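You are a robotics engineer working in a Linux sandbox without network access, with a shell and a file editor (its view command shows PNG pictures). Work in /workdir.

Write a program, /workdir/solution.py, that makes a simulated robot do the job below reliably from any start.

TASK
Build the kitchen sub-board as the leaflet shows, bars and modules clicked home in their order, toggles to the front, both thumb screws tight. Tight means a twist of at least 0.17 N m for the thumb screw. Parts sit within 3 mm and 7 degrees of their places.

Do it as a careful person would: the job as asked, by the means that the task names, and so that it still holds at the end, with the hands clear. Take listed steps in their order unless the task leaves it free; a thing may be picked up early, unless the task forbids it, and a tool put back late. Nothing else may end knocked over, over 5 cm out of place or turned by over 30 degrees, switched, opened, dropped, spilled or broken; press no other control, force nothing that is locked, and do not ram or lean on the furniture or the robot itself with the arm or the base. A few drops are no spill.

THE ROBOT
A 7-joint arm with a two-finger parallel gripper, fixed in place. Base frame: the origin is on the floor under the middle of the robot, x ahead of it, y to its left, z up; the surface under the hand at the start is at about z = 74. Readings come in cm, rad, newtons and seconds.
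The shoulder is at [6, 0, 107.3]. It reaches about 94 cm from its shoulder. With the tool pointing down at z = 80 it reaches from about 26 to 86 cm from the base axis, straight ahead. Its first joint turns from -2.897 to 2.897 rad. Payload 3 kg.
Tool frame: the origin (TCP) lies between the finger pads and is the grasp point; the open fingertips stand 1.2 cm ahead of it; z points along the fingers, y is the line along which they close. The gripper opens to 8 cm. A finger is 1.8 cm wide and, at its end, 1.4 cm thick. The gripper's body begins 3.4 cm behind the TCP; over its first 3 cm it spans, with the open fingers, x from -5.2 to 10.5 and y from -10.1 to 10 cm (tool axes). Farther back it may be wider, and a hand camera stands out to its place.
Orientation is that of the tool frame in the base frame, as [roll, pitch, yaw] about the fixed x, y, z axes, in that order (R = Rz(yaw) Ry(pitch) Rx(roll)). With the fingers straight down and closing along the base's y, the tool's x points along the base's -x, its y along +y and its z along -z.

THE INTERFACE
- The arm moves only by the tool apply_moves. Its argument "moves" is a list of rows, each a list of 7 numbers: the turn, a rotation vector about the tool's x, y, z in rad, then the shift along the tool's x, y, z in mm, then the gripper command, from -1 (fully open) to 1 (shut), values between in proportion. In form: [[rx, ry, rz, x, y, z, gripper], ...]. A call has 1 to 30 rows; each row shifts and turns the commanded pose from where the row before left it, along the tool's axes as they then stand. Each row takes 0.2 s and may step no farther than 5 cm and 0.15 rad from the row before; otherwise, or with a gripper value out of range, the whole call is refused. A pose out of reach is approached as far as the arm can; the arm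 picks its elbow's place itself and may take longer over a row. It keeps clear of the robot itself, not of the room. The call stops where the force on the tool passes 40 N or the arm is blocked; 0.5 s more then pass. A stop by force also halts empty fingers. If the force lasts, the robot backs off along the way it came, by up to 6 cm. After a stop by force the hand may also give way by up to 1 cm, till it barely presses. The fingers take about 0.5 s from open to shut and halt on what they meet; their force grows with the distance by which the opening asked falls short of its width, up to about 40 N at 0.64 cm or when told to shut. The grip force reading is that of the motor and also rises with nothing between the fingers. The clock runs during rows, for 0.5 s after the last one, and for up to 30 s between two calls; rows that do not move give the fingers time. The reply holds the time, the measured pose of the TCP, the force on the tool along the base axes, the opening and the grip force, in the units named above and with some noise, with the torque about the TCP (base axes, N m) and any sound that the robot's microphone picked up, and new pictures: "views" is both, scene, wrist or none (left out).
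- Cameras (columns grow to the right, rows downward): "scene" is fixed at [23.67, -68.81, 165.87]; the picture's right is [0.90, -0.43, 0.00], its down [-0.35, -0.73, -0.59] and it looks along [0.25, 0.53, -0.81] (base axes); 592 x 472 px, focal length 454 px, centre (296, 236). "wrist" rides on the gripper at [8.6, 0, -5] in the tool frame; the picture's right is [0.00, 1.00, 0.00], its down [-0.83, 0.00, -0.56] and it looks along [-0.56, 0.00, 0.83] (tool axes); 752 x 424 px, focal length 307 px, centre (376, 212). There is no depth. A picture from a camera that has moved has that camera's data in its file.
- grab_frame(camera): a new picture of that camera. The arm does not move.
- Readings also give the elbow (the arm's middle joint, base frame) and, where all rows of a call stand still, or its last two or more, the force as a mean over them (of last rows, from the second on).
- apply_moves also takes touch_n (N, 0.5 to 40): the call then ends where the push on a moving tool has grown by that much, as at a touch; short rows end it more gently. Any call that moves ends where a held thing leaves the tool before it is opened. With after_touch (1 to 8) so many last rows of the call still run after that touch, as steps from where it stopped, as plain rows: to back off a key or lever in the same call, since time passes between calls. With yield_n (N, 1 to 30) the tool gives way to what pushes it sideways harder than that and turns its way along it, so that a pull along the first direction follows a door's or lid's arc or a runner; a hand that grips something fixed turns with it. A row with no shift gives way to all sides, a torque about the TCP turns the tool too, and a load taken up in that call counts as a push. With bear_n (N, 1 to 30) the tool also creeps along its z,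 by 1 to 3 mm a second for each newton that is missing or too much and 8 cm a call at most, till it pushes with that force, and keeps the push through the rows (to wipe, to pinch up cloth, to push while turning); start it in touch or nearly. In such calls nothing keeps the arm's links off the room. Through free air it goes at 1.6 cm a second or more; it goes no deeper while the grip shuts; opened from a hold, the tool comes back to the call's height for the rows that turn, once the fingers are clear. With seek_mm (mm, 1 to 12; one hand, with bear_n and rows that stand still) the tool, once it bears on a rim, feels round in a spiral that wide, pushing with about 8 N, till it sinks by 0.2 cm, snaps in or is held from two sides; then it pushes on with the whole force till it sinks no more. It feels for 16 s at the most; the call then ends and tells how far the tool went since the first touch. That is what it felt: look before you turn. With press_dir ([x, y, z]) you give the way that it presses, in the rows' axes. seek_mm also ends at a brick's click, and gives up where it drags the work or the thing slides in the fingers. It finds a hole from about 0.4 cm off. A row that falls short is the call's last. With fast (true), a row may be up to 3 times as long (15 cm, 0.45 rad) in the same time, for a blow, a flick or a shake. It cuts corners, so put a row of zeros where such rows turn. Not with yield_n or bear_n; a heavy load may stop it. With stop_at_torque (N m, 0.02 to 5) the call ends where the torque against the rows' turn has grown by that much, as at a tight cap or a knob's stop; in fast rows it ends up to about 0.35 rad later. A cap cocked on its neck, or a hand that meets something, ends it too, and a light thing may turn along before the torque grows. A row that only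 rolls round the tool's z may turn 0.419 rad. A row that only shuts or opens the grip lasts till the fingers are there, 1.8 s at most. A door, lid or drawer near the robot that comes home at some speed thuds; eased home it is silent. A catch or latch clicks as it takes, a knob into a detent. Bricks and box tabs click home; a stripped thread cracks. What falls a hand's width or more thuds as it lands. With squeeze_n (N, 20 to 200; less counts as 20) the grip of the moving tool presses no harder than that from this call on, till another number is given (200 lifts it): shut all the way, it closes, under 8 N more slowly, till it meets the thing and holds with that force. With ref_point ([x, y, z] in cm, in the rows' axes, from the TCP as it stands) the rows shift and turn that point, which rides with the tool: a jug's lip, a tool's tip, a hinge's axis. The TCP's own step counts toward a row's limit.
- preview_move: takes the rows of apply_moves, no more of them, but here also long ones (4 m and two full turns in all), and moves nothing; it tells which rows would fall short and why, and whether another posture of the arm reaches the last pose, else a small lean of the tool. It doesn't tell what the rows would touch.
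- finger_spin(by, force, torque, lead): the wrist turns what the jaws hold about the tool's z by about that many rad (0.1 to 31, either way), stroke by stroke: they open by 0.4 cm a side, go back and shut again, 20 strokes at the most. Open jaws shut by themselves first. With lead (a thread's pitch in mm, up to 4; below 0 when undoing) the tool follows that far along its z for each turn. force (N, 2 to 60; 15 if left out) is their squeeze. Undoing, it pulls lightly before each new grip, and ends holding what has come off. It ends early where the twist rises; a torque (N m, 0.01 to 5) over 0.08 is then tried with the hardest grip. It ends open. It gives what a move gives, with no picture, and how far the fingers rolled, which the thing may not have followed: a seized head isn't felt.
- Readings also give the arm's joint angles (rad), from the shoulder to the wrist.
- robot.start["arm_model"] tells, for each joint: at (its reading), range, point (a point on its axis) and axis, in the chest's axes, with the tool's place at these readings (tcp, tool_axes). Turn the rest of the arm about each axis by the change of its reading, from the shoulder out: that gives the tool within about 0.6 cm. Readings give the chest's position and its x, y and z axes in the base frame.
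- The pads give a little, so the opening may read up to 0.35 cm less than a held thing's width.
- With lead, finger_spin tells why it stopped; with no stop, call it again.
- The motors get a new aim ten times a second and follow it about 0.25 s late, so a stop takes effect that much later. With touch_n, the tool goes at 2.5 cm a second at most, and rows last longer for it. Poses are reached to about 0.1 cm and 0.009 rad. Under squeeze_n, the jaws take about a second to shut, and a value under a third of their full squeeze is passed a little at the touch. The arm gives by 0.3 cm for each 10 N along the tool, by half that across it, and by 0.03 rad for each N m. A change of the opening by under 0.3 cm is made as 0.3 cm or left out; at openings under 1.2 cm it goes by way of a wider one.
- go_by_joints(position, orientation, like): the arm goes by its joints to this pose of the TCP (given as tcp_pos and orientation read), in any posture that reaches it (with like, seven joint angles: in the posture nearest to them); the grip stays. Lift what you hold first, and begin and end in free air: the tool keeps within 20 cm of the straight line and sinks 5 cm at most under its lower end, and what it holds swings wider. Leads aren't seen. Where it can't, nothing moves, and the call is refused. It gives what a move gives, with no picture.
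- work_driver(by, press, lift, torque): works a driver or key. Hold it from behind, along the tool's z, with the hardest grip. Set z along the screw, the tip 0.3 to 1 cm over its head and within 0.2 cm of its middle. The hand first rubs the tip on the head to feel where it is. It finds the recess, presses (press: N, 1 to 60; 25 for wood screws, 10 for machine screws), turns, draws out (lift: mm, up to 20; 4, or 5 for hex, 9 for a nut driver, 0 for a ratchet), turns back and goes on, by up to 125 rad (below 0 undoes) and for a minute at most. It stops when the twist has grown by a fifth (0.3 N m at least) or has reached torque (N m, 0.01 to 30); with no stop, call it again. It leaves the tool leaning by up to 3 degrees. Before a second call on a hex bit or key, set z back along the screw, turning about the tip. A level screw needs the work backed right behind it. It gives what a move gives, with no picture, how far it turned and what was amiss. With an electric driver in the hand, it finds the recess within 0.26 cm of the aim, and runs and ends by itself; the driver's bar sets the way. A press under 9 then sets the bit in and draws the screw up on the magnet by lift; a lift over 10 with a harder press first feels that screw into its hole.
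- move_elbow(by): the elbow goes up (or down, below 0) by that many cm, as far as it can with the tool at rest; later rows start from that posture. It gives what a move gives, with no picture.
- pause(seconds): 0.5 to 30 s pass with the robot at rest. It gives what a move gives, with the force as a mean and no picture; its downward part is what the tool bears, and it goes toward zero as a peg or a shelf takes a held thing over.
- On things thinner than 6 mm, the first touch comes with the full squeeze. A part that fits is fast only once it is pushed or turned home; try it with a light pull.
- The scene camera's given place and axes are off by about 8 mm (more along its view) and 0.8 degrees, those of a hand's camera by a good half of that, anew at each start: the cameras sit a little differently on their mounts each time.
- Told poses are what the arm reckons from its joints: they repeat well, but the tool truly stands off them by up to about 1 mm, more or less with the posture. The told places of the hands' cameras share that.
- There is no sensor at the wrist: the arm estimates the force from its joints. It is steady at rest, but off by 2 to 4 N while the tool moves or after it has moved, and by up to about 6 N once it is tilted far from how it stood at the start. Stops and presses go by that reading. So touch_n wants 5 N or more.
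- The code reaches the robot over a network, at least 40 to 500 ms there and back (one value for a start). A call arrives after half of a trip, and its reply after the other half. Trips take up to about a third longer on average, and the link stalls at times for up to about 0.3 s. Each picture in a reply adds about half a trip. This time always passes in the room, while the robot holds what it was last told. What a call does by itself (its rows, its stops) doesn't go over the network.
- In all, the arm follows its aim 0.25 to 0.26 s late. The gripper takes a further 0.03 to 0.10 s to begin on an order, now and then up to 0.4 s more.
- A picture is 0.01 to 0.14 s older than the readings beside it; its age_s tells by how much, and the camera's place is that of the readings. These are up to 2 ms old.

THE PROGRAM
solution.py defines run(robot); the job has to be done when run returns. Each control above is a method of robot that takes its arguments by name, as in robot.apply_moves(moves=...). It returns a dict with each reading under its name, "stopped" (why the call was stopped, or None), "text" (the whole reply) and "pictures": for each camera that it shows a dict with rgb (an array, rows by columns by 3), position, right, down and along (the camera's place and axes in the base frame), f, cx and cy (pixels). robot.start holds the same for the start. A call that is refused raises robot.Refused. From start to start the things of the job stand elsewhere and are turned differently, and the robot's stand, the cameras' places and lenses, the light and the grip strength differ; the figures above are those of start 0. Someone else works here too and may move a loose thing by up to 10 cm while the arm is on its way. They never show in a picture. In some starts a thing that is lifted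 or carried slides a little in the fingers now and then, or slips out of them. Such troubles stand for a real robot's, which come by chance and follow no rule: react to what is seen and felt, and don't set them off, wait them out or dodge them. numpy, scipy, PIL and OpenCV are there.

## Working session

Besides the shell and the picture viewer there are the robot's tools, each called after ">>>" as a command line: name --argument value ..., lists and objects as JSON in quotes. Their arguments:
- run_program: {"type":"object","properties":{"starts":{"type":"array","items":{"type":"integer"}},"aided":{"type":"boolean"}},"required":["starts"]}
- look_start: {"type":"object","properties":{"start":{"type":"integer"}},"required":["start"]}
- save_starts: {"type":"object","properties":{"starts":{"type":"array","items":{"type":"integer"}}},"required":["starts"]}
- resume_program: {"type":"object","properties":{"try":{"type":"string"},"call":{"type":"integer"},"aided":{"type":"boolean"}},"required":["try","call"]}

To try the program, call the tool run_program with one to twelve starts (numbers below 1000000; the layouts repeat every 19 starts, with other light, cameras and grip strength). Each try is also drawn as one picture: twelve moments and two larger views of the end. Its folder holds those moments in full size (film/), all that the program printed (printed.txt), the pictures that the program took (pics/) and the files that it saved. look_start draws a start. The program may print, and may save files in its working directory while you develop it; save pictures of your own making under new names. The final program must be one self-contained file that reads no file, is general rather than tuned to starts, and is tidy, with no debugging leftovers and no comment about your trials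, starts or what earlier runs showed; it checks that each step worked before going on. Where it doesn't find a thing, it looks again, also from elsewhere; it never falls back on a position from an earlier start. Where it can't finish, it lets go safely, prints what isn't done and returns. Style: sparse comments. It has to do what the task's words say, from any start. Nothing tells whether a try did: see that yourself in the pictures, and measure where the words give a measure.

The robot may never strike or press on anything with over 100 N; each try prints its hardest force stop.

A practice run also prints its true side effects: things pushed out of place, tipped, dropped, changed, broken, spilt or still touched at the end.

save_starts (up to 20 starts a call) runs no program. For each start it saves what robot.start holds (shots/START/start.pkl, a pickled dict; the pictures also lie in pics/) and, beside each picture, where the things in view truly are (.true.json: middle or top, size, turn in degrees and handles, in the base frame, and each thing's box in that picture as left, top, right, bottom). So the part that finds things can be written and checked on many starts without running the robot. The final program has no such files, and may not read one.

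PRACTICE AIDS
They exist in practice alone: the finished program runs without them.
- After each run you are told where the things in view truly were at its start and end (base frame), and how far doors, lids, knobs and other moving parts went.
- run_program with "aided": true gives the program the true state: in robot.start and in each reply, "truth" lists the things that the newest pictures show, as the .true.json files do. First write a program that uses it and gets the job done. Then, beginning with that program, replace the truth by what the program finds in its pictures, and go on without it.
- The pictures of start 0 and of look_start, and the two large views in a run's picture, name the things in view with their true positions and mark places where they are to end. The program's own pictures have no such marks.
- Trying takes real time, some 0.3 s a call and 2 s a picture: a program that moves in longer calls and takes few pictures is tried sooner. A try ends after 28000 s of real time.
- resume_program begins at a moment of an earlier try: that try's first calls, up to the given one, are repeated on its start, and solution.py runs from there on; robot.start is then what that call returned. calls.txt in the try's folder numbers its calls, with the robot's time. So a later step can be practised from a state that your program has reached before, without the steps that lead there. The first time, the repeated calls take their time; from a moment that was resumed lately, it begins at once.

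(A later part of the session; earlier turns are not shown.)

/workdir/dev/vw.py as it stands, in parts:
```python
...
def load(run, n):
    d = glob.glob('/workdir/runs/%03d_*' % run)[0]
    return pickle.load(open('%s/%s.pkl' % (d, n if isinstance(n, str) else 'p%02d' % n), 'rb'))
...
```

```bash
cd /workdir/dev; cat e_arm.py p4.py core.py vw.py
```

```text
# ---------------------------------------------------------------- room for the hand

class Blocks:
    """Oriented boxes, each with the thing it belongs to."""

    def __init__(self, bodies, owners=None):
        parts = [(carry(T, (s.lo + s.hi)[:s.solids] / 2), np.tile(T[:3, :3], (s.solids, 1, 1)),
                  (s.hi - s.lo)[:s.solids] / 2) for s, T in bodies]
        self.centre, self.axes, self.half = (np.concatenate(k) for k in zip(*parts))
        self.owners = [o for (s, _), o in zip(bodies, owners or bodies) for _ in range(s.solids)]

    def placed(self, poses):
        poses = np.asarray(poses).reshape(-1, 4, 4)
        axes = poses[:, None, :3, :3] @ self.axes
        centre = self.centre @ poses[:, :3, :3].transpose(0, 2, 1) + poses[:, None, :3, 3]
        return centre, axes, (np.abs(axes) @ self.half[..., None])[..., 0]

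    def heights(self, poses):
        centre, _, extent = self.placed(poses)
        return (centre - extent)[..., 2] - TABLE

    def gaps(self, poses, other, horizon=2.0):
        """For each pose of these boxes, the gap to each of the other boxes (at most `horizon`)."""
        centre, axes, extent = self.placed(poses)
        other_extent = other.placed(np.eye(4))[2][0]
        out = np.full((len(centre), len(other.centre)), horizon)
        near = np.flatnonzero(((other.centre + other_extent > (centre - extent).min((0, 1)) - horizon)
                               & (other.centre - other_extent < (centre + extent).max((0, 1)) + horizon)).all(1))
        close = np.ones(centre.shape[:2] + near.shape, bool)
        for a in range(3):
            close &= (np.abs(centre[..., a, None] - other.centre[near, a])
                      < extent[..., a, None] + other_extent[near, a] + horizon)
        k, i, j = np.nonzero(close)
        j = near[j]
        R = axes[k, i].transpose(0, 2, 1) @ other.axes[j]
        t = np.einsum('nab,na->nb', axes[k, i], other.centre[j] - centre[k, i])
        a, b, spread = self.half[i], other.half[j], np.abs(R)
        gap = np.maximum((np.abs(t) - a - np.einsum('nab,nb->na', spread, b)).max(1, initial=-99),
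                         (np.abs(np.einsum('nab,na->nb', R, t)) - b - np.einsum('nab,na->nb', spread, a)).max(1, initial=-99))
        for m, n in itertools.product(range(3), repeat=2):
            m1, m2, n1, n2 = (m + 1) % 3, (m + 2) % 3, (n + 1) % 3, (n + 2) % 3
            length = np.hypot(R[:, m1, n], R[:, m2, n])
            apart = (np.abs(t[:, m2] * R[:, m1, n] - t[:, m1] * R[:, m2, n]) - a[:, m1] * spread[:, m2, n]
                     - a[:, m2] * spread[:, m1, n] - b[:, n1] * spread[:, m, n2] - b[:, n2] * spread[:, m, n1])
            gap = np.maximum(gap, np.where(length > 0.05, apart / np.maximum(length, 0.05), -99))
        np.minimum.at(out, (k, j), gap)
        return out

    def distances(self, points):
        local = np.einsum('jab,nja->njb', self.axes, points[:, None] - self.centre)
        return np.linalg.norm(np.maximum(np.abs(local) - self.half, 0), axis=2)


def finger_shape(opening, closed=None):
    """The fingers at that opening, or all the room they sweep as they shut to `closed`."""
    outer, inner = opening / 2, (opening if closed is None else closed) / 2
    return Shape(both(lambda s: [(-0.9, 0.9, inner * s, (outer + 1.42) * s, -0.75, 1.2, OTHER),
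                                 (-1.0, 1.0, inner * s, (outer + 2.0) * s, -1.8, -0.75, OTHER),
                                 (-1.05, 1.05, inner * s, (outer + 2.65) * s, -3.5, -1.8, OTHER)]))


CAMERA = pose((8.6, 0, -5), np.array([[0, -0.8272, -0.5619], [1, 0, 0], [0, -0.5619, 0.8272]]))
PALM = [(Shape([(-2.3, 2.3, -10.2, 10.1, -5.2, -3.4, OTHER), (-3.2, 3.2, -10.4, 10.2, -13, -5.2, OTHER),
                (-5.2, 0, -1.7, 1.7, -8.3, -4.3, OTHER), (2.5, 8, -0.7, 0.7, -10.2, -6.3, OTHER),
                (-4.6, 4.6, -9, 9, -16, -11, OTHER), (-5.2, 5.2, -5.2, 5.2, -28, -16, OTHER)]), np.eye(4)),
        (Shape([(-1.6, 1.6, -1.4, 1.4, -1.4, 1.4, OTHER)]), pose((8.75, 0, -6.3), CAMERA[:3, :3]))]


def hand_blocks(opening, closed=None):
    return Blocks([(finger_shape(opening, closed), np.eye(4))] + PALM)


# ---------------------------------------------------------------- the arm

class Kinematics:
    def __init__(self, start):
        model = start['arm_model']
        chest = pose(start['chest position'], np.array(start['chest axes'], float).T)
        self.zero, self.limits = np.array(model['at']), np.array(model['range'])
        self.points = carry(chest, model['point'])
        self.axes = np.array([unit(chest[:3, :3] @ axis) for axis in model['axis']])
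        self.tool = chest @ pose(model['tcp'], rot(rotvec(np.array(model['tool_axes']).T)))
        self.shoulder = self.points[0]

    def forward(self, q):
        """Tool poses, and a point and the axis of each joint, for rows of joint angles."""
        R, p = np.tile(np.eye(3), (len(q), 1, 1)), np.zeros((len(q), 3))
        points, axes = [], []
        for angle, point, axis in zip((q - self.zero).T, self.points, self.axes):
            points.append(R @ point + p), axes.append(R @ axis)
            R = R @ rot(angle[:, None] * axis)
            p = points[-1] - R @ point
        T = np.tile(np.eye(4), (len(q), 1, 1))
        T[:, :3, :3], T[:, :3, 3] = R, p
        return T @ self.tool, np.stack(points, 1), np.stack(axes, 1)

    def solve(self, goals, seeds, rounds=40):
        """Joint angles for the goals, and how easily each is reached (below 0: not at all)."""
        goals, q = np.asarray(goals), np.array(seeds, float)
        freedom = np.array([1, 1, 0.3, 1, 1, 1, 1])
        for k in range(rounds + 1):
            T, points, axes = self.forward(q)
            error = np.c_[(goals - T)[:, :3, 3] / 40, rotvec(goals[:, :3, :3] @ T[:, :3, :3].transpose(0, 2, 1))]
            size = np.linalg.norm(error, axis=1)
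            if k == rounds or size.max() < 2e-4:
                break
            J = np.concatenate([np.cross(axes, T[:, None, :3, 3] - points) / 40, axes], 2) * freedom[:, None]
            square = J.transpose(0, 2, 1) @ J + (2e-4 + 0.05 * size ** 2)[:, None, None] * np.eye(6)
            step = freedom * (J @ np.linalg.solve(square, error[..., None]))[..., 0]
            q += step / np.maximum(1, np.abs(step).max(1) / 0.4)[:, None]
            q = np.clip(q, self.limits[:, 0], self.limits[:, 1])
            q[:, 3] = np.maximum(q[:, 3], 0.5)
        ease = np.minimum(q - self.limits[:, 0], self.limits[:, 1] - q)
        ease[:, 3] = np.minimum(ease[:, 3], q[:, 3] - 0.5)
        return q, np.where(size < 2e-3, ease.min(1), -1.0)

    def postures(self, goals):
        """The same, from the arm's usual elbow-up posture."""
        goals = np.asarray(goals).reshape(-1, 4, 4)
        wrist = goals[:, :3, 3] - 21 * goals[:, :3, 2] - self.shoulder
        azimuth = np.arctan2(wrist[:, 1], wrist[:, 0])
        axis = np.cross(goals[:, :3, 2], -Z)
        lean = np.arccos(np.clip(-goals[:, 2, 2], -1, 1))
        level = rot(axis / (np.linalg.norm(axis, axis=1)[:, None] + 1e-9) * lean[:, None]) @ goals[:, :3, :3]
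        seeds = np.tile([0, 0.3, 0, 1.9, 0, 0.95, 0], (len(goals), 1))
        centre = self.limits[6].mean()
        seeds[:, 0] = azimuth
        seeds[:, 6] = centre + wrap(azimuth - np.arctan2(-level[:, 1, 0], -level[:, 0, 0]) - centre)
        return self.solve(goals, seeds)

    def limbs(self, q):
        """Centres of balls of about 7 cm radius along the forearm."""
        points = self.forward(q)[1]
        return np.stack([points[:, 3] + (points[:, 4] - points[:, 3]) * k for k in (0, 0.4, 0.7, 1)], 1)


def between(A, B, share):
    return pose(A[:3, 3] + share * (B - A)[:3, 3], A[:3, :3] @ rot(share * rotvec(A[:3, :3].T @ B[:3, :3])))


def line(A, B, step=4.5, turn=0.14):
    n = max(1, int(np.ceil(max(np.linalg.norm((B - A)[:3, 3]) / step, angle_between(A, B) / turn))))
    return [between(A, B, (k + 1) / n) for k in range(n)]


class Arm:
    """The robot's controls in terms of poses. `aim` is the commanded pose, `T` the measured one."""

    def __init__(self, robot):
        self.robot = robot
        self.model = Kinematics(robot.start)
        self.mount = np.eye(4)
        self.asked = 8.0
        self.clicks = 0
        self.read(robot.start)
        self.aim = self.T

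    def read(self, reply):
        self.reply = reply
        self.T = pose(reply['tcp_pos'], Rotation.from_euler('xyz', reply['orientation']).as_matrix())
        self.q, self.force = np.array(reply['joint angles']), np.array(reply['wrist_force'])
        self.width, self.stopped = reply['grip_width'], reply['stopped']
        self.clicks += 'click' in str(reply.get('sound', ''))

    def send(self, poses, **options):
        rows, last = [], self.aim
        for T in poses:
            step = inv(last) @ T
            rows.append([float(v) for v in (*rotvec(step[:3, :3]), *(10 * step[:3, 3]), 1 - self.asked / 4)])
            last = T
        self.read(self.robot.apply_moves(moves=rows, **options))
        short = self.stopped or 'out of reach' in self.reply['text'] or 'bear_n' in options
        self.aim = self.T if short else last
        return not self.stopped

    def follow(self, poses, step=4.5, turn=0.14, **options):
        """Moves through the poses; False if something stopped it."""
        rows = []
        for T in poses:
            rows += line(rows[-1] if rows else self.aim, T, step, turn)
        for k in range(0, len(rows), 30):
            if not self.send(rows[k:k + 30], **options):
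                return False
            if self.aim is self.T and k + 30 < len(rows):
                return False
        return True

    def wait(self, seconds=0.5):
        self.read(self.robot.pause(seconds=seconds))

    def jaws(self, opening, **options):
        self.asked = float(np.clip(opening, 0, 8))
        self.send([self.aim] * 2, **options)

    def look(self):
        self.wait()
        view = View(self.robot.grab_frame(camera='wrist')['pictures']['wrist'], self.mount, self.T)
        view.opening = self.width
        view.hide_fingers(0.15 if np.abs(self.mount[:3, 3]).max() > 0 else 0.7)
        return view


def aim_camera(target, distance, azimuth, elevation, raised=0.12):
    """The tool pose whose camera looks at the target, which then shows a little above the picture's middle."""
    along = np.array([np.cos(azimuth) * np.cos(elevation), np.sin(azimuth) * np.cos(elevation), -np.sin(elevation)])
    right = np.array([-np.sin(azimuth), np.cos(azimuth), 0])
    axes = np.array([right, np.cross(along, right), along]).T
    return pose(target + distance * (raised * axes[:, 1] - along), axes) @ inv(CAMERA)
import pickle
SURVEY = [(0, 3, 90, 75), (20, 0, 90, 75), (38, 0, 90, 75), (27, 0, 160, 60), (0, 5, 160, 55), (-24, 5, 160, 55), (-44, 5, 160, 62),
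          (-42, 2, 90, 75), (-22, 2, 90, 75), (-38, 5, 30, 80), (-24, 5, 20, 58), (0, 5, 20, 55), (27, 0, 20, 62), (22, -5, -70, 65), (-26, -5, -70, 65)]
def run(robot):
    arm = Arm(robot); K = arm.model
    v = View(robot.start['pictures']['scene'], np.eye(4))
    pl = Plan([v], pose((35, 10, 74)), (70, 85), 0.4)
    case = pl.guesses(CASE, np.eye(4), np.zeros(pl.size[::-1], bool), 1)[0][1]
    case = refine(CASE.shape, case, [v], reaches=(5, 3, 2))[0]
    arm.follow([shifted(arm.T, Z * max(0, 107 - arm.T[2, 3]))])
    data = []; truth = {}
    def travel(T):
        q, ease = K.postures(T)
        n = int(np.abs(q[0] - arm.q).max() / 0.12) + 1
        path = K.forward(arm.q + (q[0] - arm.q) * np.linspace(0, 1, n + 1)[1:-1, None])[0] if n > 1 else []
        ok = arm.follow(list(path) + [T])
        print(ok, np.round(arm.T[:3, 3] - T[:3, 3], 2), np.round(q[0], 2), np.round(arm.q, 2))
    def snap():
        arm.wait()
        r = robot.grab_frame(camera='wrist')
        for t in r.get('truth', []): truth[t['name'], tuple(t['centre'])] = t
        data.append((r['pictures']['wrist'], arm.T, arm.width))
    for x, y, az, el in SURVEY:
        el = np.radians(el)
        T = aim_camera(carry(case, (x, y, 0)), 38 / np.sin(el), heading(case[:, 0]) + np.radians(az), el)
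        T[2, 3] = max(T[2, 3], 105.5)
        for k in range(12):
            if K.postures(T)[1][0] > 0.12: break
            out = T[:3, 3] - K.shoulder; out[2] = 0
            T = shifted(T, unit(out) * (2 if np.linalg.norm(out) < 50 else -2))
        else:
            print('skip', x, y, az); continue
        travel(T); snap()
    travel(aim_camera(carry(case, (0, -3, 0)), 38, heading(case[:, 0]) + np.radians(90), 1.1))
    for x, y, az, el, d in [(0, -1, 90, 60, 22), (-3, -3, 170, 55, 24), (0, -3, 90, 85, 26), (3, -3, 10, 55, 24), (0, -2, 90, 42, 30)]:
        travel(aim_camera(carry(case, (x, y, 2)), d, heading(case[:, 0]) + np.radians(az), np.radians(el))); snap()
    pickle.dump(dict(data=data, truth=list(truth.values()), case=case, start={k: v for k, v in robot.start.items() if k != 'truth'}), open('survey.pkl', 'wb'))
from vw import *
import os
for _f in sorted(glob.glob('/workdir/dev/[a-z]_*.py')): exec(compile(open(_f).read(), _f, 'exec'))
np.set_printoptions(precision=2,suppress=True,linewidth=170)
def overlay(v,items,s=2,crop=False,g=1.0):
    im=cv2.resize(cv2.convertScaleAbs(v.rgb[...,::-1],alpha=g),None,fx=s,fy=s,interpolation=cv2.INTER_CUBIC); al=[np.zeros((0,2))]
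    for sh,T in items:
        m=v.match(sh,T,[i for i in items if i[1] is not T],2); uv=v.project(carry(T,m.points)); al.append(uv)
        for p,w in zip(uv,m.weight): cv2.circle(im,tuple(np.round(((p+0.5)*s-0.5)*16).astype(int)),9,(0,255,0) if w>0.15 else (255,0,255),-1,cv2.LINE_AA,4)
    al=np.vstack(al)
    if crop and len(al):
        a=np.maximum((al.min(0)-12)*s,0).astype(int);b=((al.max(0)+12)*s).astype(int); im=im[a[1]:b[1],a[0]:b[0]]
    return im
import pickle, cv2, numpy as np, sys, glob
def load(run, n):
    d = glob.glob('/workdir/runs/%03d_*' % run)[0]
    return pickle.load(open('%s/%s.pkl' % (d, n if isinstance(n, str) else 'p%02d' % n), 'rb'))
def bgr(d): return np.ascontiguousarray(d['pic']['rgb'][..., ::-1])
def sheet(ims, cols, path='/workdir/v/t.png', s=1):
    h = max(i.shape[0] for i in ims); w = max(i.shape[1] for i in ims)
    ims = [cv2.copyMakeBorder(i, 0, h - i.shape[0], 0, w - i.shape[1], 0) for i in ims]
    while len(ims) % cols: ims.append(np.zeros_like(ims[0]))
    im = np.vstack([np.hstack(ims[i:i + cols]) for i in range(0, len(ims), cols)])
    if s != 1: im = cv2.resize(im, None, fx=s, fy=s, interpolation=cv2.INTER_CUBIC if s > 1 else cv2.INTER_AREA)
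    cv2.imwrite(path, im)
def lab(im, t):
    im = im.copy(); cv2.putText(im, str(t), (4, 16), 0, 0.5, (0, 255, 255), 1); return im
from scipy.spatial.transform import Rotation as Rot
def cam(v, h):
    p = v['pic']; Rc = Rot.from_matrix(np.array([p['right'], p['down'], p['along']]).T).as_matrix()
    return np.array(p['position']) + Rc @ h[:3], Rc @ Rot.from_rotvec(h[3:6]).as_matrix()
def ray(v, h, uv):
    p, R = cam(v, h); r = R @ np.array([(uv[0] - 375.5) / 307, (uv[1] - 211.5) / 307, 1]); return p, r / np.linalg.norm(r)
def tri(obs, h, run=3):
    A = np.zeros((3, 3)); b = np.zeros(3)
    for n, uv in obs:
        p, r = ray(load(run, n), h, uv); M = np.eye(3) - np.outer(r, r); A += M; b += M @ p
    return np.linalg.solve(A, b)
def onz(n, uv, z, h, run=3):
    p, r = ray(load(run, n), h, uv); return p + r * (z - p[2]) / r[2]
def ortho(v, h, o, ex, ey, w, hh, s):
    p, R = cam(v, h); K = np.array([[307, 0, 375.5], [0, 307, 211.5], [0, 0, 1]])
    H = K @ R.T @ np.c_[np.array(ex) / s, np.array(ey) / s, np.array(o) - p]
    return cv2.warpPerspective(bgr(v), H, (int(w * s), int(hh * s)), flags=cv2.WARP_INVERSE_MAP | cv2.INTER_CUBIC)
```

```bash
cd /workdir/dev; sed -i 's/^        print(ok, np.round(arm.T.*$/        if not ok or np.linalg.norm(arm.T[:3, 3] - T[:3, 3]) > 0.5: print("short", ok, np.round(arm.T[:3, 3] - T[:3, 3], 2))/' p4.py; cat [a-e]_*.py p4.py > ../solution.py; python -c "
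import pickle
d=pickle.load(open('/workdir/runs/005_start8/survey.pkl','rb'))
for t in d['truth']: print(t)
"
```

```text
{'name': 'cable grommet', 'centre': [61.8, 3.3, 75.2], 'size': [2.9, 1.0, 2.5], 'yaw': -38.0, 'tilt': 0, 'foot_top_z': [74.0, 76.5]}
{'name': 'cable grommet', 'centre': [40.1, 8.5, 75.2], 'size': [2.9, 1.0, 2.5], 'yaw': -132.0, 'tilt': 0, 'foot_top_z': [74.0, 76.5]}
{'name': 'cable grommet', 'centre': [34.1, 19.7, 75.2], 'size': [2.9, 1.0, 2.5], 'yaw': -12.0, 'tilt': 0, 'foot_top_z': [74.0, 76.5]}
{'name': 'cable grommet', 'centre': [57.0, 2.4, 75.2], 'size': [2.9, 1.0, 2.5], 'yaw': 59.0, 'tilt': 0, 'foot_top_z': [74.0, 76.5]}
{'name': 'board cover', 'centre': [76.3, 14.7, 75.9], 'size': [27.0, 16.6, 3.9], 'yaw': 85.0, 'tilt': 0, 'foot_top_z': [74.0, 77.9]}
{'name': 'ten amp breaker', 'centre': [42.3, 55.8, 77.7], 'size': [1.8, 8.2, 7.4], 'yaw': -17.0, 'tilt': 0, 'foot_top_z': [74.0, 81.4]}
{'name': 'twenty amp breaker', 'centre': [30.2, 58.9, 77.7], 'size': [1.8, 8.2, 7.4], 'yaw': -46.0, 'tilt': 0, 'foot_top_z': [74.0, 81.4]}
{'name': 'sixteen amp breaker', 'centre': [31.4, 66.2, 77.7], 'size': [1.8, 8.2, 7.4], 'yaw': -40.0, 'tilt': 0, 'foot_top_z': [74.0, 81.4]}
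{'name': 'thirty-two amp breaker', 'centre': [22.1, 63.4, 77.7], 'size': [1.8, 8.2, 7.4], 'yaw': -45.0, 'tilt': 0, 'foot_top_z': [74.0, 81.4]}
{'name': 'blank module', 'centre': [21.8, 71.9, 77.3], 'size': [1.8, 8.2, 6.6], 'yaw': -74.0, 'tilt': 0, 'foot_top_z': [74.0, 80.6]}
{'name': 'sixteen amp breaker', 'centre': [15.6, 76.0, 77.7], 'size': [1.8, 8.2, 7.4], 'yaw': -15.0, 'tilt': 0, 'foot_top_z': [74.0, 81.4]}
{'name': 'twenty amp breaker', 'centre': [20.8, 40.1, 77.7], 'size': [1.8, 8.2, 7.4], 'yaw': -38.0, 'tilt': 0, 'foot_top_z': [74.0, 81.4]}
{'name': 'main switch module', 'centre': [21.3, 49.1, 75.8], 'size': [3.6, 8.2, 7.4], 'yaw': -23.0, 'tilt': 90, 'foot_top_z': [74.0, 77.6]}
{'name': 'safety switch module', 'centre': [13.5, 56.2, 77.7], 'size': [3.6, 8.2, 7.4], 'yaw': -29.0, 'tilt': 0, 'foot_top_z': [74.0, 81.4]}
{'name': 'surge arrester carrier', 'centre': [-2.3, 69.8, 74.9], 'size': [1.8, 8.2, 4.4], 'yaw': -130.0, 'tilt': 90, 'foot_top_z': [74.0, 75.8]}
{'name': 'surge cartridge', 'centre': [23.6, 27.2, 74.9], 'size': [1.7, 4.5, 3.6], 'yaw': 62.0, 'tilt': 90, 'foot_top_z': [74.0, 75.7]}
```

>>> run_program --starts '[0,1,2]' --aided true

```text
start 0: the program ran to its end; ended at 89 s after 61 calls; force stops 0; side effects: none; picture: runs/006_start0/film.png
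truly, at the start (base frame, cm): cable grommet middle [42.9, -13.9, 75.2], turned 99.0 degrees; cable grommet middle [36.4, -13.1, 75.2], turned 98.0 degrees; cable grommet middle [41.1, -49.1, 75.2], turned -131.0 degrees; cable grommet middle [33.3, -20.1, 75.2], turned 97.0 degrees; board cover middle [57.9, -42.5, 75.9], turned -99.0 degrees; ten amp breaker middle [61.0, 9.0, 77.7], turned -98.0 degrees; twenty amp breaker middle [59.0, 15.4, 77.7], turned -95.0 degrees; sixteen amp breaker middle [59.8, 20.0, 77.7], turned -93.0 degrees; thirty-two amp breaker middle [69.6, 20.0, 77.7], turned -111.0 degrees; blank module middle [56.2, 29.4, 74.9], turned 93.0 degrees; sixteen amp breaker middle [62.6, 37.8, 77.7], turned -59.0 degrees; twenty amp breaker middle [48.5, 10.2, 77.7], turned -79.0 degrees; main switch module middle [44.7, 15.4, 77.7], turned -87.0 degrees; safety switch module middle [46.1, 22.8, 77.7], turned -89.0 degrees; surge arrester carrier middle [36.9, -2.0, 74.9], turned 95.0 degrees; surge cartridge middle [75.2, 8.2, 74.9], turned -48.0 degrees
truly, at the end (base frame, cm): cable grommet middle [42.9, -13.9, 75.2], turned 99.0 degrees; cable grommet middle [36.4, -13.1, 75.2], turned 98.0 degrees; cable grommet middle [41.1, -49.1, 75.2], turned -131.0 degrees; cable grommet middle [33.3, -20.1, 75.2], turned 97.0 degrees; board cover middle [57.9, -42.5, 75.9], turned -99.0 degrees; ten amp breaker middle [61.0, 9.0, 77.7], turned -98.0 degrees; twenty amp breaker middle [59.0, 15.4, 77.7], turned -95.0 degrees; sixteen amp breaker middle [59.8, 20.0, 77.7], turned -93.0 degrees; thirty-two amp breaker middle [69.6, 20.0, 77.7], turned -111.0 degrees; blank module middle [56.2, 29.4, 74.9], turned 93.0 degrees; sixteen amp breaker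 middle [62.6, 37.8, 77.7], turned -59.0 degrees; twenty amp breaker middle [48.5, 10.2, 77.7], turned -79.0 degrees; main switch module middle [44.7, 15.4, 77.7], turned -87.0 degrees; safety switch module middle [46.1, 22.8, 77.7], turned -89.0 degrees; surge arrester carrier middle [36.9, -2.0, 74.9], turned 95.0 degrees; surge cartridge middle [75.2, 8.2, 74.9], turned -48.0 degrees
skip 22 -5 -70

start 1: the program ran to its end; ended at 85 s after 61 calls; force stops 0; side effects: none; picture: runs/006_start1/film.png
truly, at the start (base frame, cm): cable grommet middle [34.0, 24.4, 75.2], turned -37.0 degrees; cable grommet middle [47.7, 6.6, 75.2], turned 110.0 degrees; cable grommet middle [29.5, 27.2, 75.2], turned -1.0 degrees; cable grommet middle [61.0, -0.3, 75.2], turned -163.0 degrees; board cover middle [76.4, 17.0, 75.9], turned 50.0 degrees; ten amp breaker middle [38.0, 63.7, 77.7], turned -76.0 degrees; twenty amp breaker middle [26.3, 62.3, 77.7], turned -53.0 degrees; sixteen amp breaker middle [35.0, 68.9, 77.7], turned -52.0 degrees; thirty-two amp breaker middle [28.6, 75.9, 77.7], turned -64.0 degrees; blank module middle [18.1, 75.7, 77.3], turned -68.0 degrees; sixteen amp breaker middle [12.3, 80.0, 77.7], turned -37.0 degrees; twenty amp breaker middle [17.2, 47.0, 77.7], turned -40.0 degrees; main switch module middle [16.9, 54.1, 77.7], turned -44.0 degrees; safety switch module middle [13.8, 61.7, 75.8], turned -41.0 degrees; surge arrester carrier middle [-3.4, 64.3, 74.9], turned 124.0 degrees; surge cartridge middle [27.8, 34.3, 74.9], turned 45.0 degrees
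truly, at the end (base frame, cm): cable grommet middle [34.0, 24.4, 75.2], turned -37.0 degrees; cable grommet middle [47.7, 6.6, 75.2], turned 110.0 degrees; cable grommet middle [29.5, 27.2, 75.2], turned -1.0 degrees; cable grommet middle [61.0, -0.3, 75.2], turned -163.0 degrees; board cover middle [76.4, 17.0, 75.9], turned 50.0 degrees; ten amp breaker middle [38.0, 63.7, 77.7], turned -76.0 degrees; twenty amp breaker middle [26.3, 62.3, 77.7], turned -53.0 degrees; sixteen amp breaker middle [35.0, 68.9, 77.7], turned -52.0 degrees; thirty-two amp breaker middle [28.6, 75.9, 77.7], turned -64.0 degrees; blank module middle [18.1, 75.7, 77.3], turned -68.0 degrees; sixteen amp breaker middle [12.3, 80.0, 77.7], turned -37.0 degrees; twenty amp breaker middle [17.2, 47.0, 77.7], turned -40.0 degrees; main switch module middle [16.9, 54.1, 77.7], turned -44.0 degrees; safety switch module middle [13.8, 61.7, 75.8], turned -41.0 degrees; surge arrester carrier middle [-3.4, 64.3, 74.9], turned 124.0 degrees; surge cartridge middle [27.8, 34.3, 74.9], turned 45.0 degrees
skip 22 -5 -70

start 2: the program ran to its end; ended at 96 s after 62 calls; force stops 0; side effects: none; picture: runs/006_start2/film.png
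truly, at the start (base frame, cm): cable grommet middle [70.4, 12.6, 75.2], turned -171.0 degrees; cable grommet middle [75.1, 0.0, 75.2], turned 165.0 degrees; cable grommet middle [33.8, 33.5, 75.2], turned 17.0 degrees; cable grommet middle [63.3, 48.0, 75.2], turned -13.0 degrees; board cover middle [82.4, 28.1, 75.9], turned 45.0 degrees; ten amp breaker middle [41.1, 59.9, 77.7], turned -44.0 degrees; twenty amp breaker middle [36.4, 62.4, 77.7], turned -46.0 degrees; sixteen amp breaker middle [34.2, 66.2, 77.7], turned -56.0 degrees; thirty-two amp breaker middle [32.7, 72.8, 77.7], turned -26.0 degrees; blank module middle [26.5, 77.1, 77.3], turned -45.0 degrees; sixteen amp breaker middle [20.2, 76.3, 77.7], turned -37.0 degrees; twenty amp breaker middle [32.9, 52.2, 77.7], turned -37.0 degrees; main switch module middle [21.0, 57.0, 77.7], turned -45.0 degrees; safety switch module middle [18.1, 64.8, 77.7], turned -64.0 degrees; surge arrester carrier middle [8.7, 74.9, 74.9], turned 99.0 degrees; surge cartridge middle [25.9, 45.3, 74.9], turned -165.0 degrees
truly, at the end (base frame, cm): cable grommet middle [70.4, 12.6, 75.2], turned -171.0 degrees; cable grommet middle [33.8, 33.5, 75.2], turned 17.0 degrees; cable grommet middle [63.3, 48.0, 75.2], turned -13.0 degrees; board cover middle [82.4, 28.1, 75.9], turned 45.0 degrees; ten amp breaker middle [41.1, 59.9, 77.7], turned -44.0 degrees; twenty amp breaker middle [36.4, 62.4, 77.7], turned -46.0 degrees; sixteen amp breaker middle [34.2, 66.2, 77.7], turned -56.0 degrees; thirty-two amp breaker middle [32.7, 72.8, 77.7], turned -26.0 degrees; blank module middle [26.5, 77.1, 77.3], turned -45.0 degrees; sixteen amp breaker middle [20.2, 76.3, 77.7], turned -37.0 degrees; twenty amp breaker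 middle [32.9, 52.2, 77.7], turned -37.0 degrees; main switch module middle [21.0, 57.0, 77.7], turned -45.0 degrees; safety switch module middle [18.1, 64.8, 77.7], turned -64.0 degrees; surge arrester carrier middle [8.7, 74.9, 74.9], turned 99.0 degrees; surge cartridge middle [25.9, 45.3, 74.9], turned -165.0 degrees; neutral bar middle [55.7, 10.4, 75.2], turned -46.0 degrees
skip 22 -5 -70
```

>>> run_program --starts '[3,4,5,6,7,9,10,11]' --aided true

```text
start 3: the program ran to its end; ended at 107 s after 62 calls; force stops 0; side effects: none; picture: runs/007_start3/film.png
truly, at the start (base frame, cm): cable grommet middle [37.7, 13.0, 75.2], turned 134.0 degrees; cable grommet middle [63.0, 3.3, 75.2], turned -180.0 degrees; cable grommet middle [67.9, -7.2, 75.2], turned -23.0 degrees; cable grommet middle [50.7, 0.5, 75.2], turned 40.0 degrees; board cover middle [79.3, 19.9, 75.9], turned -39.0 degrees; ten amp breaker middle [36.1, 55.9, 77.7], turned -52.0 degrees; twenty amp breaker middle [27.7, 55.2, 77.7], turned -50.0 degrees; sixteen amp breaker middle [28.1, 61.6, 77.7], turned -51.0 degrees; thirty-two amp breaker middle [19.1, 66.3, 77.7], turned -24.0 degrees; blank module middle [30.8, 76.5, 74.9], turned 79.0 degrees; sixteen amp breaker middle [17.1, 77.5, 77.7], turned -40.0 degrees; twenty amp breaker middle [22.3, 42.8, 77.7], turned -48.0 degrees; main switch module middle [19.8, 48.8, 77.7], turned -54.0 degrees; safety switch module middle [11.0, 55.9, 75.8], turned 86.0 degrees; surge arrester carrier middle [3.4, 68.9, 74.9], turned 2.0 degrees; surge cartridge middle [11.9, 41.3, 74.9], turned -29.0 degrees
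truly, at the end (base frame, cm): cable grommet middle [37.7, 13.0, 75.2], turned 134.0 degrees; cable grommet middle [50.7, 0.5, 75.2], turned 40.0 degrees; board cover middle [79.3, 19.9, 75.9], turned -39.0 degrees; ten amp breaker middle [36.1, 55.9, 77.7], turned -52.0 degrees; twenty amp breaker middle [27.7, 55.2, 77.7], turned -50.0 degrees; sixteen amp breaker middle [28.1, 61.6, 77.7], turned -51.0 degrees; thirty-two amp breaker middle [19.1, 66.3, 77.7], turned -24.0 degrees; blank module middle [30.8, 76.5, 74.9], turned 79.0 degrees; sixteen amp breaker middle [17.1, 77.5, 77.7], turned -40.0 degrees; twenty amp breaker middle [22.3, 42.8, 77.7], turned -48.0 degrees; main switch module middle [19.8, 48.8, 77.7], turned -54.0 degrees; safety switch module middle [11.0, 55.9, 75.8], turned 86.0 degrees; surge arrester carrier middle [3.4, 68.9, 74.9], turned 2.0 degrees; surge cartridge middle [11.9, 41.3, 74.9], turned -29.0 degrees; neutral bar middle [43.5, 6.1, 75.2], turned -40.0 degrees; earth bar middle [57.7, 16.0, 74.7], turned -67.0 degrees
skip 22 -5 -70

start 4: the program ran to its end; ended at 97 s after 61 calls; force stops 0; side effects: none; picture: runs/007_start4/film.png
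truly, at the start (base frame, cm): cable grommet middle [65.9, 5.1, 75.2], turned 81.0 degrees; cable grommet middle [51.6, 9.8, 75.2], turned -173.0 degrees; cable grommet middle [37.5, 31.3, 75.2], turned -96.0 degrees; cable grommet middle [72.6, 2.9, 75.2], turned 133.0 degrees; board cover middle [79.7, 16.6, 75.9], turned 136.0 degrees; ten amp breaker middle [40.1, 58.4, 77.7], turned -52.0 degrees; twenty amp breaker middle [35.7, 62.6, 77.7], turned -38.0 degrees; sixteen amp breaker middle [32.9, 66.5, 77.7], turned -37.0 degrees; thirty-two amp breaker middle [27.9, 69.5, 77.7], turned -35.0 degrees; blank module middle [29.2, 79.8, 77.3], turned -32.0 degrees; sixteen amp breaker middle [14.9, 77.8, 77.7], turned -77.0 degrees; twenty amp breaker middle [29.4, 50.6, 77.7], turned -47.0 degrees; main switch module middle [28.0, 56.2, 77.7], turned -40.0 degrees; safety switch module middle [18.5, 60.9, 77.7], turned -53.0 degrees; surge arrester carrier middle [25.6, 41.2, 74.9], turned 38.0 degrees; surge cartridge middle [45.8, 72.0, 74.9], turned -29.0 degrees
truly, at the end (base frame, cm): cable grommet middle [65.9, 5.1, 75.2], turned 81.0 degrees; cable grommet middle [51.6, 9.8, 75.2], turned -173.0 degrees; cable grommet middle [37.5, 31.3, 75.2], turned -96.0 degrees; cable grommet middle [72.6, 2.9, 75.2], turned 133.0 degrees; board cover middle [79.7, 16.6, 75.9], turned 136.0 degrees; ten amp breaker middle [40.1, 58.4, 77.7], turned -52.0 degrees; twenty amp breaker middle [35.7, 62.6, 77.7], turned -38.0 degrees; sixteen amp breaker middle [32.9, 66.5, 77.7], turned -37.0 degrees; thirty-two amp breaker middle [27.9, 69.5, 77.7], turned -35.0 degrees; blank module middle [29.2, 79.8, 77.3], turned -32.0 degrees; sixteen amp breaker middle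 [14.9, 77.8, 77.7], turned -77.0 degrees; twenty amp breaker middle [29.4, 50.6, 77.7], turned -47.0 degrees; main switch module middle [28.0, 56.2, 77.7], turned -40.0 degrees; safety switch module middle [18.5, 60.9, 77.7], turned -53.0 degrees; surge arrester carrier middle [25.6, 41.2, 74.9], turned 38.0 degrees; surge cartridge middle [45.8, 72.0, 74.9], turned -29.0 degrees
skip 22 -5 -70

start 5: the program ran to its end; ended at 111 s after 62 calls; force stops 0; side effects: none; picture: runs/007_start5/film.png
truly, at the start (base frame, cm): cable grommet middle [49.8, -0.7, 75.2], turned 17.0 degrees; cable grommet middle [30.8, 26.1, 75.2], turned 159.0 degrees; cable grommet middle [30.9, 16.1, 75.2], turned -116.0 degrees; cable grommet middle [49.9, 25.2, 75.2], turned -129.0 degrees; board cover middle [72.1, 24.2, 75.9], turned 148.0 degrees; ten amp breaker middle [26.7, 61.7, 77.7], turned -54.0 degrees; twenty amp breaker middle [18.4, 59.7, 77.7], turned -42.0 degrees; sixteen amp breaker middle [9.6, 61.9, 77.7], turned -13.0 degrees; thirty-two amp breaker middle [24.4, 69.3, 77.7], turned -61.0 degrees; blank module middle [13.9, 74.4, 74.9], turned -60.0 degrees; sixteen amp breaker middle [6.8, 81.8, 77.7], turned -54.0 degrees; twenty amp breaker middle [16.2, 50.8, 77.7], turned -46.0 degrees; main switch module middle [11.4, 39.9, 77.7], turned -44.0 degrees; safety switch module middle [6.0, 44.9, 77.7], turned -53.0 degrees; surge arrester carrier middle [-10.5, 69.0, 74.9], turned -21.0 degrees; surge cartridge middle [19.9, 30.7, 74.9], turned -3.0 degrees
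truly, at the end (base frame, cm): cable grommet middle [49.8, -0.7, 75.2], turned 17.0 degrees; cable grommet middle [30.8, 26.1, 75.2], turned 159.0 degrees; cable grommet middle [30.9, 16.1, 75.2], turned -116.0 degrees; cable grommet middle [49.9, 25.2, 75.2], turned -129.0 degrees; board cover middle [72.1, 24.2, 75.9], turned 148.0 degrees; ten amp breaker middle [26.7, 61.7, 77.7], turned -54.0 degrees; twenty amp breaker middle [18.4, 59.7, 77.7], turned -42.0 degrees; sixteen amp breaker middle [9.6, 61.9, 77.7], turned -13.0 degrees; thirty-two amp breaker middle [24.4, 69.3, 77.7], turned -61.0 degrees; blank module middle [13.9, 74.4, 74.9], turned -60.0 degrees; sixteen amp breaker middle [6.8, 81.8, 77.7], turned -54.0 degrees; twenty amp breaker middle [16.2, 50.8, 77.7], turned -46.0 degrees; main switch module middle [11.4, 39.9, 77.7], turned -44.0 degrees; safety switch module middle [6.0, 44.9, 77.7], turned -53.0 degrees; surge arrester carrier middle [-10.5, 69.0, 74.9], turned -21.0 degrees; surge cartridge middle [19.9, 30.7, 74.9], turned -3.0 degrees
skip 22 -5 -70

start 6: the program ran to its end; ended at 109 s after 62 calls; force stops 0; side effects: none; picture: runs/007_start6/film.png
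truly, at the start (base frame, cm): cable grommet middle [35.7, 21.5, 75.2], turned -160.0 degrees; cable grommet middle [66.0, 7.2, 75.2], turned 62.0 degrees; cable grommet middle [58.0, 1.1, 75.2], turned 70.0 degrees; cable grommet middle [62.7, -3.6, 75.2], turned -117.0 degrees; board cover middle [75.5, 22.7, 75.9], turned -60.0 degrees; ten amp breaker middle [35.8, 53.9, 77.7], turned -45.0 degrees; twenty amp breaker middle [33.6, 59.5, 77.7], turned -60.0 degrees; sixteen amp breaker middle [30.5, 64.7, 77.7], turned -44.0 degrees; thirty-two amp breaker middle [32.1, 75.3, 77.7], turned -50.0 degrees; blank module middle [24.1, 67.0, 77.3], turned -50.0 degrees; sixteen amp breaker middle [14.6, 72.7, 77.7], turned -77.0 degrees; twenty amp breaker middle [26.9, 48.1, 77.7], turned -45.0 degrees; main switch module middle [23.0, 55.6, 77.7], turned -49.0 degrees; safety switch module middle [17.7, 58.8, 77.7], turned -53.0 degrees; surge arrester carrier middle [24.6, 35.8, 74.9], turned -112.0 degrees; surge cartridge middle [16.7, 44.4, 74.9], turned -179.0 degrees
truly, at the end (base frame, cm): cable grommet middle [35.7, 21.5, 75.2], turned -160.0 degrees; cable grommet middle [66.0, 7.2, 75.2], turned 62.0 degrees; cable grommet middle [58.0, 1.1, 75.2], turned 70.0 degrees; cable grommet middle [62.7, -3.6, 75.2], turned -117.0 degrees; board cover middle [75.5, 22.7, 75.9], turned -60.0 degrees; ten amp breaker middle [35.8, 53.9, 77.7], turned -45.0 degrees; twenty amp breaker middle [33.6, 59.5, 77.7], turned -60.0 degrees; sixteen amp breaker middle [30.5, 64.7, 77.7], turned -44.0 degrees; thirty-two amp breaker middle [32.1, 75.3, 77.7], turned -50.0 degrees; blank module middle [24.1, 67.0, 77.3], turned -50.0 degrees; sixteen amp breaker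 middle [14.6, 72.7, 77.7], turned -77.0 degrees; twenty amp breaker middle [26.9, 48.1, 77.7], turned -45.0 degrees; main switch module middle [23.0, 55.6, 77.7], turned -49.0 degrees; safety switch module middle [17.7, 58.8, 77.7], turned -53.0 degrees; surge arrester carrier middle [24.6, 35.8, 74.9], turned -112.0 degrees; surge cartridge middle [16.7, 44.4, 74.9], turned -179.0 degrees
skip 22 -5 -70

start 7: the program ran to its end; ended at 91 s after 62 calls; force stops 0; side effects: none; picture: runs/007_start7/film.png
truly, at the start (base frame, cm): cable grommet middle [27.3, 26.0, 75.2], turned -145.0 degrees; cable grommet middle [50.2, 1.0, 75.2], turned 107.0 degrees; cable grommet middle [32.5, 17.6, 75.2], turned -157.0 degrees; cable grommet middle [59.0, -3.0, 75.2], turned 173.0 degrees; board cover middle [72.6, 11.0, 75.9], turned 139.0 degrees; ten amp breaker middle [29.3, 56.6, 77.7], turned -66.0 degrees; twenty amp breaker middle [40.6, 59.0, 77.7], turned -47.0 degrees; sixteen amp breaker middle [20.8, 60.7, 77.7], turned -37.0 degrees; thirty-two amp breaker middle [36.1, 66.5, 77.7], turned -30.0 degrees; blank module middle [19.3, 70.5, 74.9], turned -119.0 degrees; sixteen amp breaker middle [4.6, 67.3, 77.7], turned -22.0 degrees; twenty amp breaker middle [19.1, 47.0, 77.7], turned -37.0 degrees; main switch module middle [14.2, 52.5, 77.7], turned -65.0 degrees; safety switch module middle [9.5, 60.6, 77.7], turned -73.0 degrees; surge arrester carrier middle [16.2, 35.7, 74.9], turned -165.0 degrees; surge cartridge middle [8.4, 44.3, 74.9], turned -105.0 degrees
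truly, at the end (base frame, cm): cable grommet middle [27.3, 26.0, 75.2], turned -145.0 degrees; cable grommet middle [50.2, 1.0, 75.2], turned 107.0 degrees; cable grommet middle [32.5, 17.6, 75.2], turned -157.0 degrees; cable grommet middle [59.0, -3.0, 75.2], turned 173.0 degrees; board cover middle [72.6, 11.0, 75.9], turned 139.0 degrees; ten amp breaker middle [29.3, 56.6, 77.7], turned -66.0 degrees; twenty amp breaker middle [40.6, 59.0, 77.7], turned -47.0 degrees; sixteen amp breaker middle [20.8, 60.7, 77.7], turned -37.0 degrees; thirty-two amp breaker middle [36.1, 66.5, 77.7], turned -30.0 degrees; blank module middle [19.3, 70.5, 74.9], turned -119.0 degrees; sixteen amp breaker middle [4.6, 67.3, 77.7], turned -22.0 degrees; twenty amp breaker middle [19.1, 47.0, 77.7], turned -37.0 degrees; main switch module middle [14.2, 52.5, 77.7], turned -65.0 degrees; safety switch module middle [9.5, 60.6, 77.7], turned -73.0 degrees; surge arrester carrier middle [16.2, 35.7, 74.9], turned -165.0 degrees; surge cartridge middle [8.4, 44.3, 74.9], turned -105.0 degrees
skip 22 -5 -70

start 9: the program ran to its end; ended at 114 s after 62 calls; force stops 0; side effects: none; picture: runs/007_start9/film.png
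truly, at the start (base frame, cm): cable grommet middle [40.4, 29.0, 75.2], turned -139.0 degrees; cable grommet middle [55.3, 14.3, 75.2], turned 125.0 degrees; cable grommet middle [62.1, 13.9, 75.2], turned -78.0 degrees; cable grommet middle [65.1, 35.4, 75.2], turned 50.0 degrees; board cover middle [82.3, 28.0, 75.9], turned -38.0 degrees; ten amp breaker middle [44.0, 65.0, 77.7], turned -37.0 degrees; twenty amp breaker middle [39.5, 66.7, 77.7], turned -49.0 degrees; sixteen amp breaker middle [37.6, 70.4, 77.7], turned -40.0 degrees; thirty-two amp breaker middle [33.3, 73.9, 77.7], turned -48.0 degrees; blank module middle [31.7, 79.6, 77.3], turned -41.0 degrees; sixteen amp breaker middle [29.2, 83.9, 77.7], turned -32.0 degrees; twenty amp breaker middle [35.5, 54.4, 77.7], turned -51.0 degrees; main switch module middle [31.6, 60.5, 77.7], turned -48.0 degrees; safety switch module middle [22.7, 66.5, 77.7], turned -16.0 degrees; surge arrester carrier middle [31.4, 43.5, 74.9], turned -111.0 degrees; surge cartridge middle [12.8, 80.5, 74.9], turned 32.0 degrees
truly, at the end (base frame, cm): cable grommet middle [40.4, 29.0, 75.2], turned -139.0 degrees; cable grommet middle [55.3, 14.3, 75.2], turned 125.0 degrees; cable grommet middle [62.1, 13.9, 75.2], turned -78.0 degrees; cable grommet middle [65.1, 35.4, 75.2], turned 50.0 degrees; board cover middle [82.3, 28.0, 75.9], turned -38.0 degrees; ten amp breaker middle [44.0, 65.0, 77.7], turned -37.0 degrees; twenty amp breaker middle [39.5, 66.7, 77.7], turned -49.0 degrees; sixteen amp breaker middle [37.6, 70.4, 77.7], turned -40.0 degrees; thirty-two amp breaker middle [33.3, 73.9, 77.7], turned -48.0 degrees; blank module middle [31.7, 79.6, 77.3], turned -41.0 degrees; sixteen amp breaker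 middle [29.2, 83.9, 77.7], turned -32.0 degrees; twenty amp breaker middle [35.5, 54.4, 77.7], turned -51.0 degrees; main switch module middle [31.6, 60.5, 77.7], turned -48.0 degrees; safety switch module middle [22.7, 66.5, 77.7], turned -16.0 degrees; surge arrester carrier middle [31.4, 43.5, 74.9], turned -111.0 degrees; surge cartridge middle [12.8, 80.5, 74.9], turned 32.0 degrees
skip 22 -5 -70

start 10: the program ran to its end; ended at 89 s after 62 calls; force stops 0; side effects: none; picture: runs/007_start10/film.png
truly, at the start (base frame, cm): cable grommet middle [54.9, 7.1, 75.2], turned 89.0 degrees; cable grommet middle [61.0, 10.1, 75.2], turned 16.0 degrees; cable grommet middle [37.7, 17.2, 75.2], turned -91.0 degrees; cable grommet middle [61.9, -5.1, 75.2], turned 129.0 degrees; board cover middle [66.5, 25.3, 75.9], turned -47.0 degrees; ten amp breaker middle [35.7, 61.8, 77.7], turned -61.0 degrees; twenty amp breaker middle [28.0, 62.8, 77.7], turned -58.0 degrees; sixteen amp breaker middle [18.0, 55.2, 77.7], turned -70.0 degrees; thirty-two amp breaker middle [33.0, 74.8, 77.7], turned -68.0 degrees; blank module middle [23.6, 82.9, 74.9], turned 79.0 degrees; sixteen amp breaker middle [15.6, 74.8, 77.7], turned -18.0 degrees; twenty amp breaker middle [27.0, 53.3, 77.7], turned -46.0 degrees; main switch module middle [18.7, 41.2, 77.7], turned -79.0 degrees; safety switch module middle [10.0, 64.2, 77.7], turned -32.0 degrees; surge arrester carrier middle [-3.8, 61.2, 74.9], turned 33.0 degrees; surge cartridge middle [3.8, 70.3, 74.9], turned 90.0 degrees
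truly, at the end (base frame, cm): cable grommet middle [54.9, 7.1, 75.2], turned 89.0 degrees; cable grommet middle [61.0, 10.1, 75.2], turned 16.0 degrees; cable grommet middle [37.7, 17.2, 75.2], turned -91.0 degrees; cable grommet middle [61.9, -5.1, 75.2], turned 129.0 degrees; board cover middle [66.5, 25.3, 75.9], turned -47.0 degrees; ten amp breaker middle [35.7, 61.8, 77.7], turned -61.0 degrees; twenty amp breaker middle [28.0, 62.8, 77.7], turned -58.0 degrees; sixteen amp breaker middle [18.0, 55.2, 77.7], turned -70.0 degrees; thirty-two amp breaker middle [33.0, 74.8, 77.7], turned -68.0 degrees; blank module middle [23.6, 82.9, 74.9], turned 79.0 degrees; sixteen amp breaker middle [15.6, 74.8, 77.7], turned -18.0 degrees; twenty amp breaker middle [27.0, 53.3, 77.7], turned -46.0 degrees; main switch module middle [18.7, 41.2, 77.7], turned -79.0 degrees; safety switch module middle [10.0, 64.2, 77.7], turned -32.0 degrees; surge arrester carrier middle [-3.8, 61.2, 74.9], turned 33.0 degrees; neutral bar middle [47.0, 10.6, 75.2], turned -42.0 degrees
skip 22 -5 -70

start 11: the program ran to its end; ended at 103 s after 62 calls; force stops 0; side effects: none; picture: runs/007_start11/film.png
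truly, at the start (base frame, cm): cable grommet middle [37.6, 25.6, 75.2], turned 128.0 degrees; cable grommet middle [59.1, 7.1, 75.2], turned -139.0 degrees; cable grommet middle [25.2, 37.6, 75.2], turned -38.0 degrees; cable grommet middle [68.5, 11.1, 75.2], turned 125.0 degrees; board cover middle [79.6, 31.1, 75.9], turned 23.0 degrees; ten amp breaker middle [35.3, 61.6, 77.7], turned -37.0 degrees; twenty amp breaker middle [38.9, 71.1, 77.7], turned -49.0 degrees; sixteen amp breaker middle [31.9, 71.9, 77.7], turned -32.0 degrees; thirty-two amp breaker middle [31.0, 79.8, 77.7], turned -58.0 degrees; blank module middle [23.4, 80.8, 77.3], turned -49.0 degrees; sixteen amp breaker middle [18.3, 81.8, 77.7], turned -45.0 degrees; twenty amp breaker middle [24.9, 49.9, 77.7], turned -12.0 degrees; main switch module middle [23.4, 58.5, 77.7], turned -47.0 degrees; safety switch module middle [17.5, 63.7, 77.7], turned -39.0 degrees; surge arrester carrier middle [10.4, 74.6, 74.9], turned -111.0 degrees; surge cartridge middle [-0.5, 64.0, 74.9], turned -32.0 degrees
truly, at the end (base frame, cm): cable grommet middle [37.6, 25.6, 75.2], turned 128.0 degrees; cable grommet middle [59.1, 7.1, 75.2], turned -139.0 degrees; cable grommet middle [25.2, 37.6, 75.2], turned -38.0 degrees; cable grommet middle [68.5, 11.1, 75.2], turned 125.0 degrees; board cover middle [79.6, 31.1, 75.9], turned 23.0 degrees; ten amp breaker middle [35.3, 61.6, 77.7], turned -37.0 degrees; twenty amp breaker middle [38.9, 71.1, 77.7], turned -49.0 degrees; sixteen amp breaker middle [31.9, 71.9, 77.7], turned -32.0 degrees; thirty-two amp breaker middle [31.0, 79.8, 77.7], turned -58.0 degrees; blank module middle [23.4, 80.8, 77.3], turned -49.0 degrees; sixteen amp breaker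 middle [18.3, 81.8, 77.7], turned -45.0 degrees; twenty amp breaker middle [24.9, 49.9, 77.7], turned -12.0 degrees; main switch module middle [23.4, 58.5, 77.7], turned -47.0 degrees; safety switch module middle [17.5, 63.7, 77.7], turned -39.0 degrees; neutral bar middle [56.0, 26.5, 75.2], turned -35.0 degrees; earth bar middle [46.8, 19.0, 75.2], turned -48.0 degrees
skip 22 -5 -70
```

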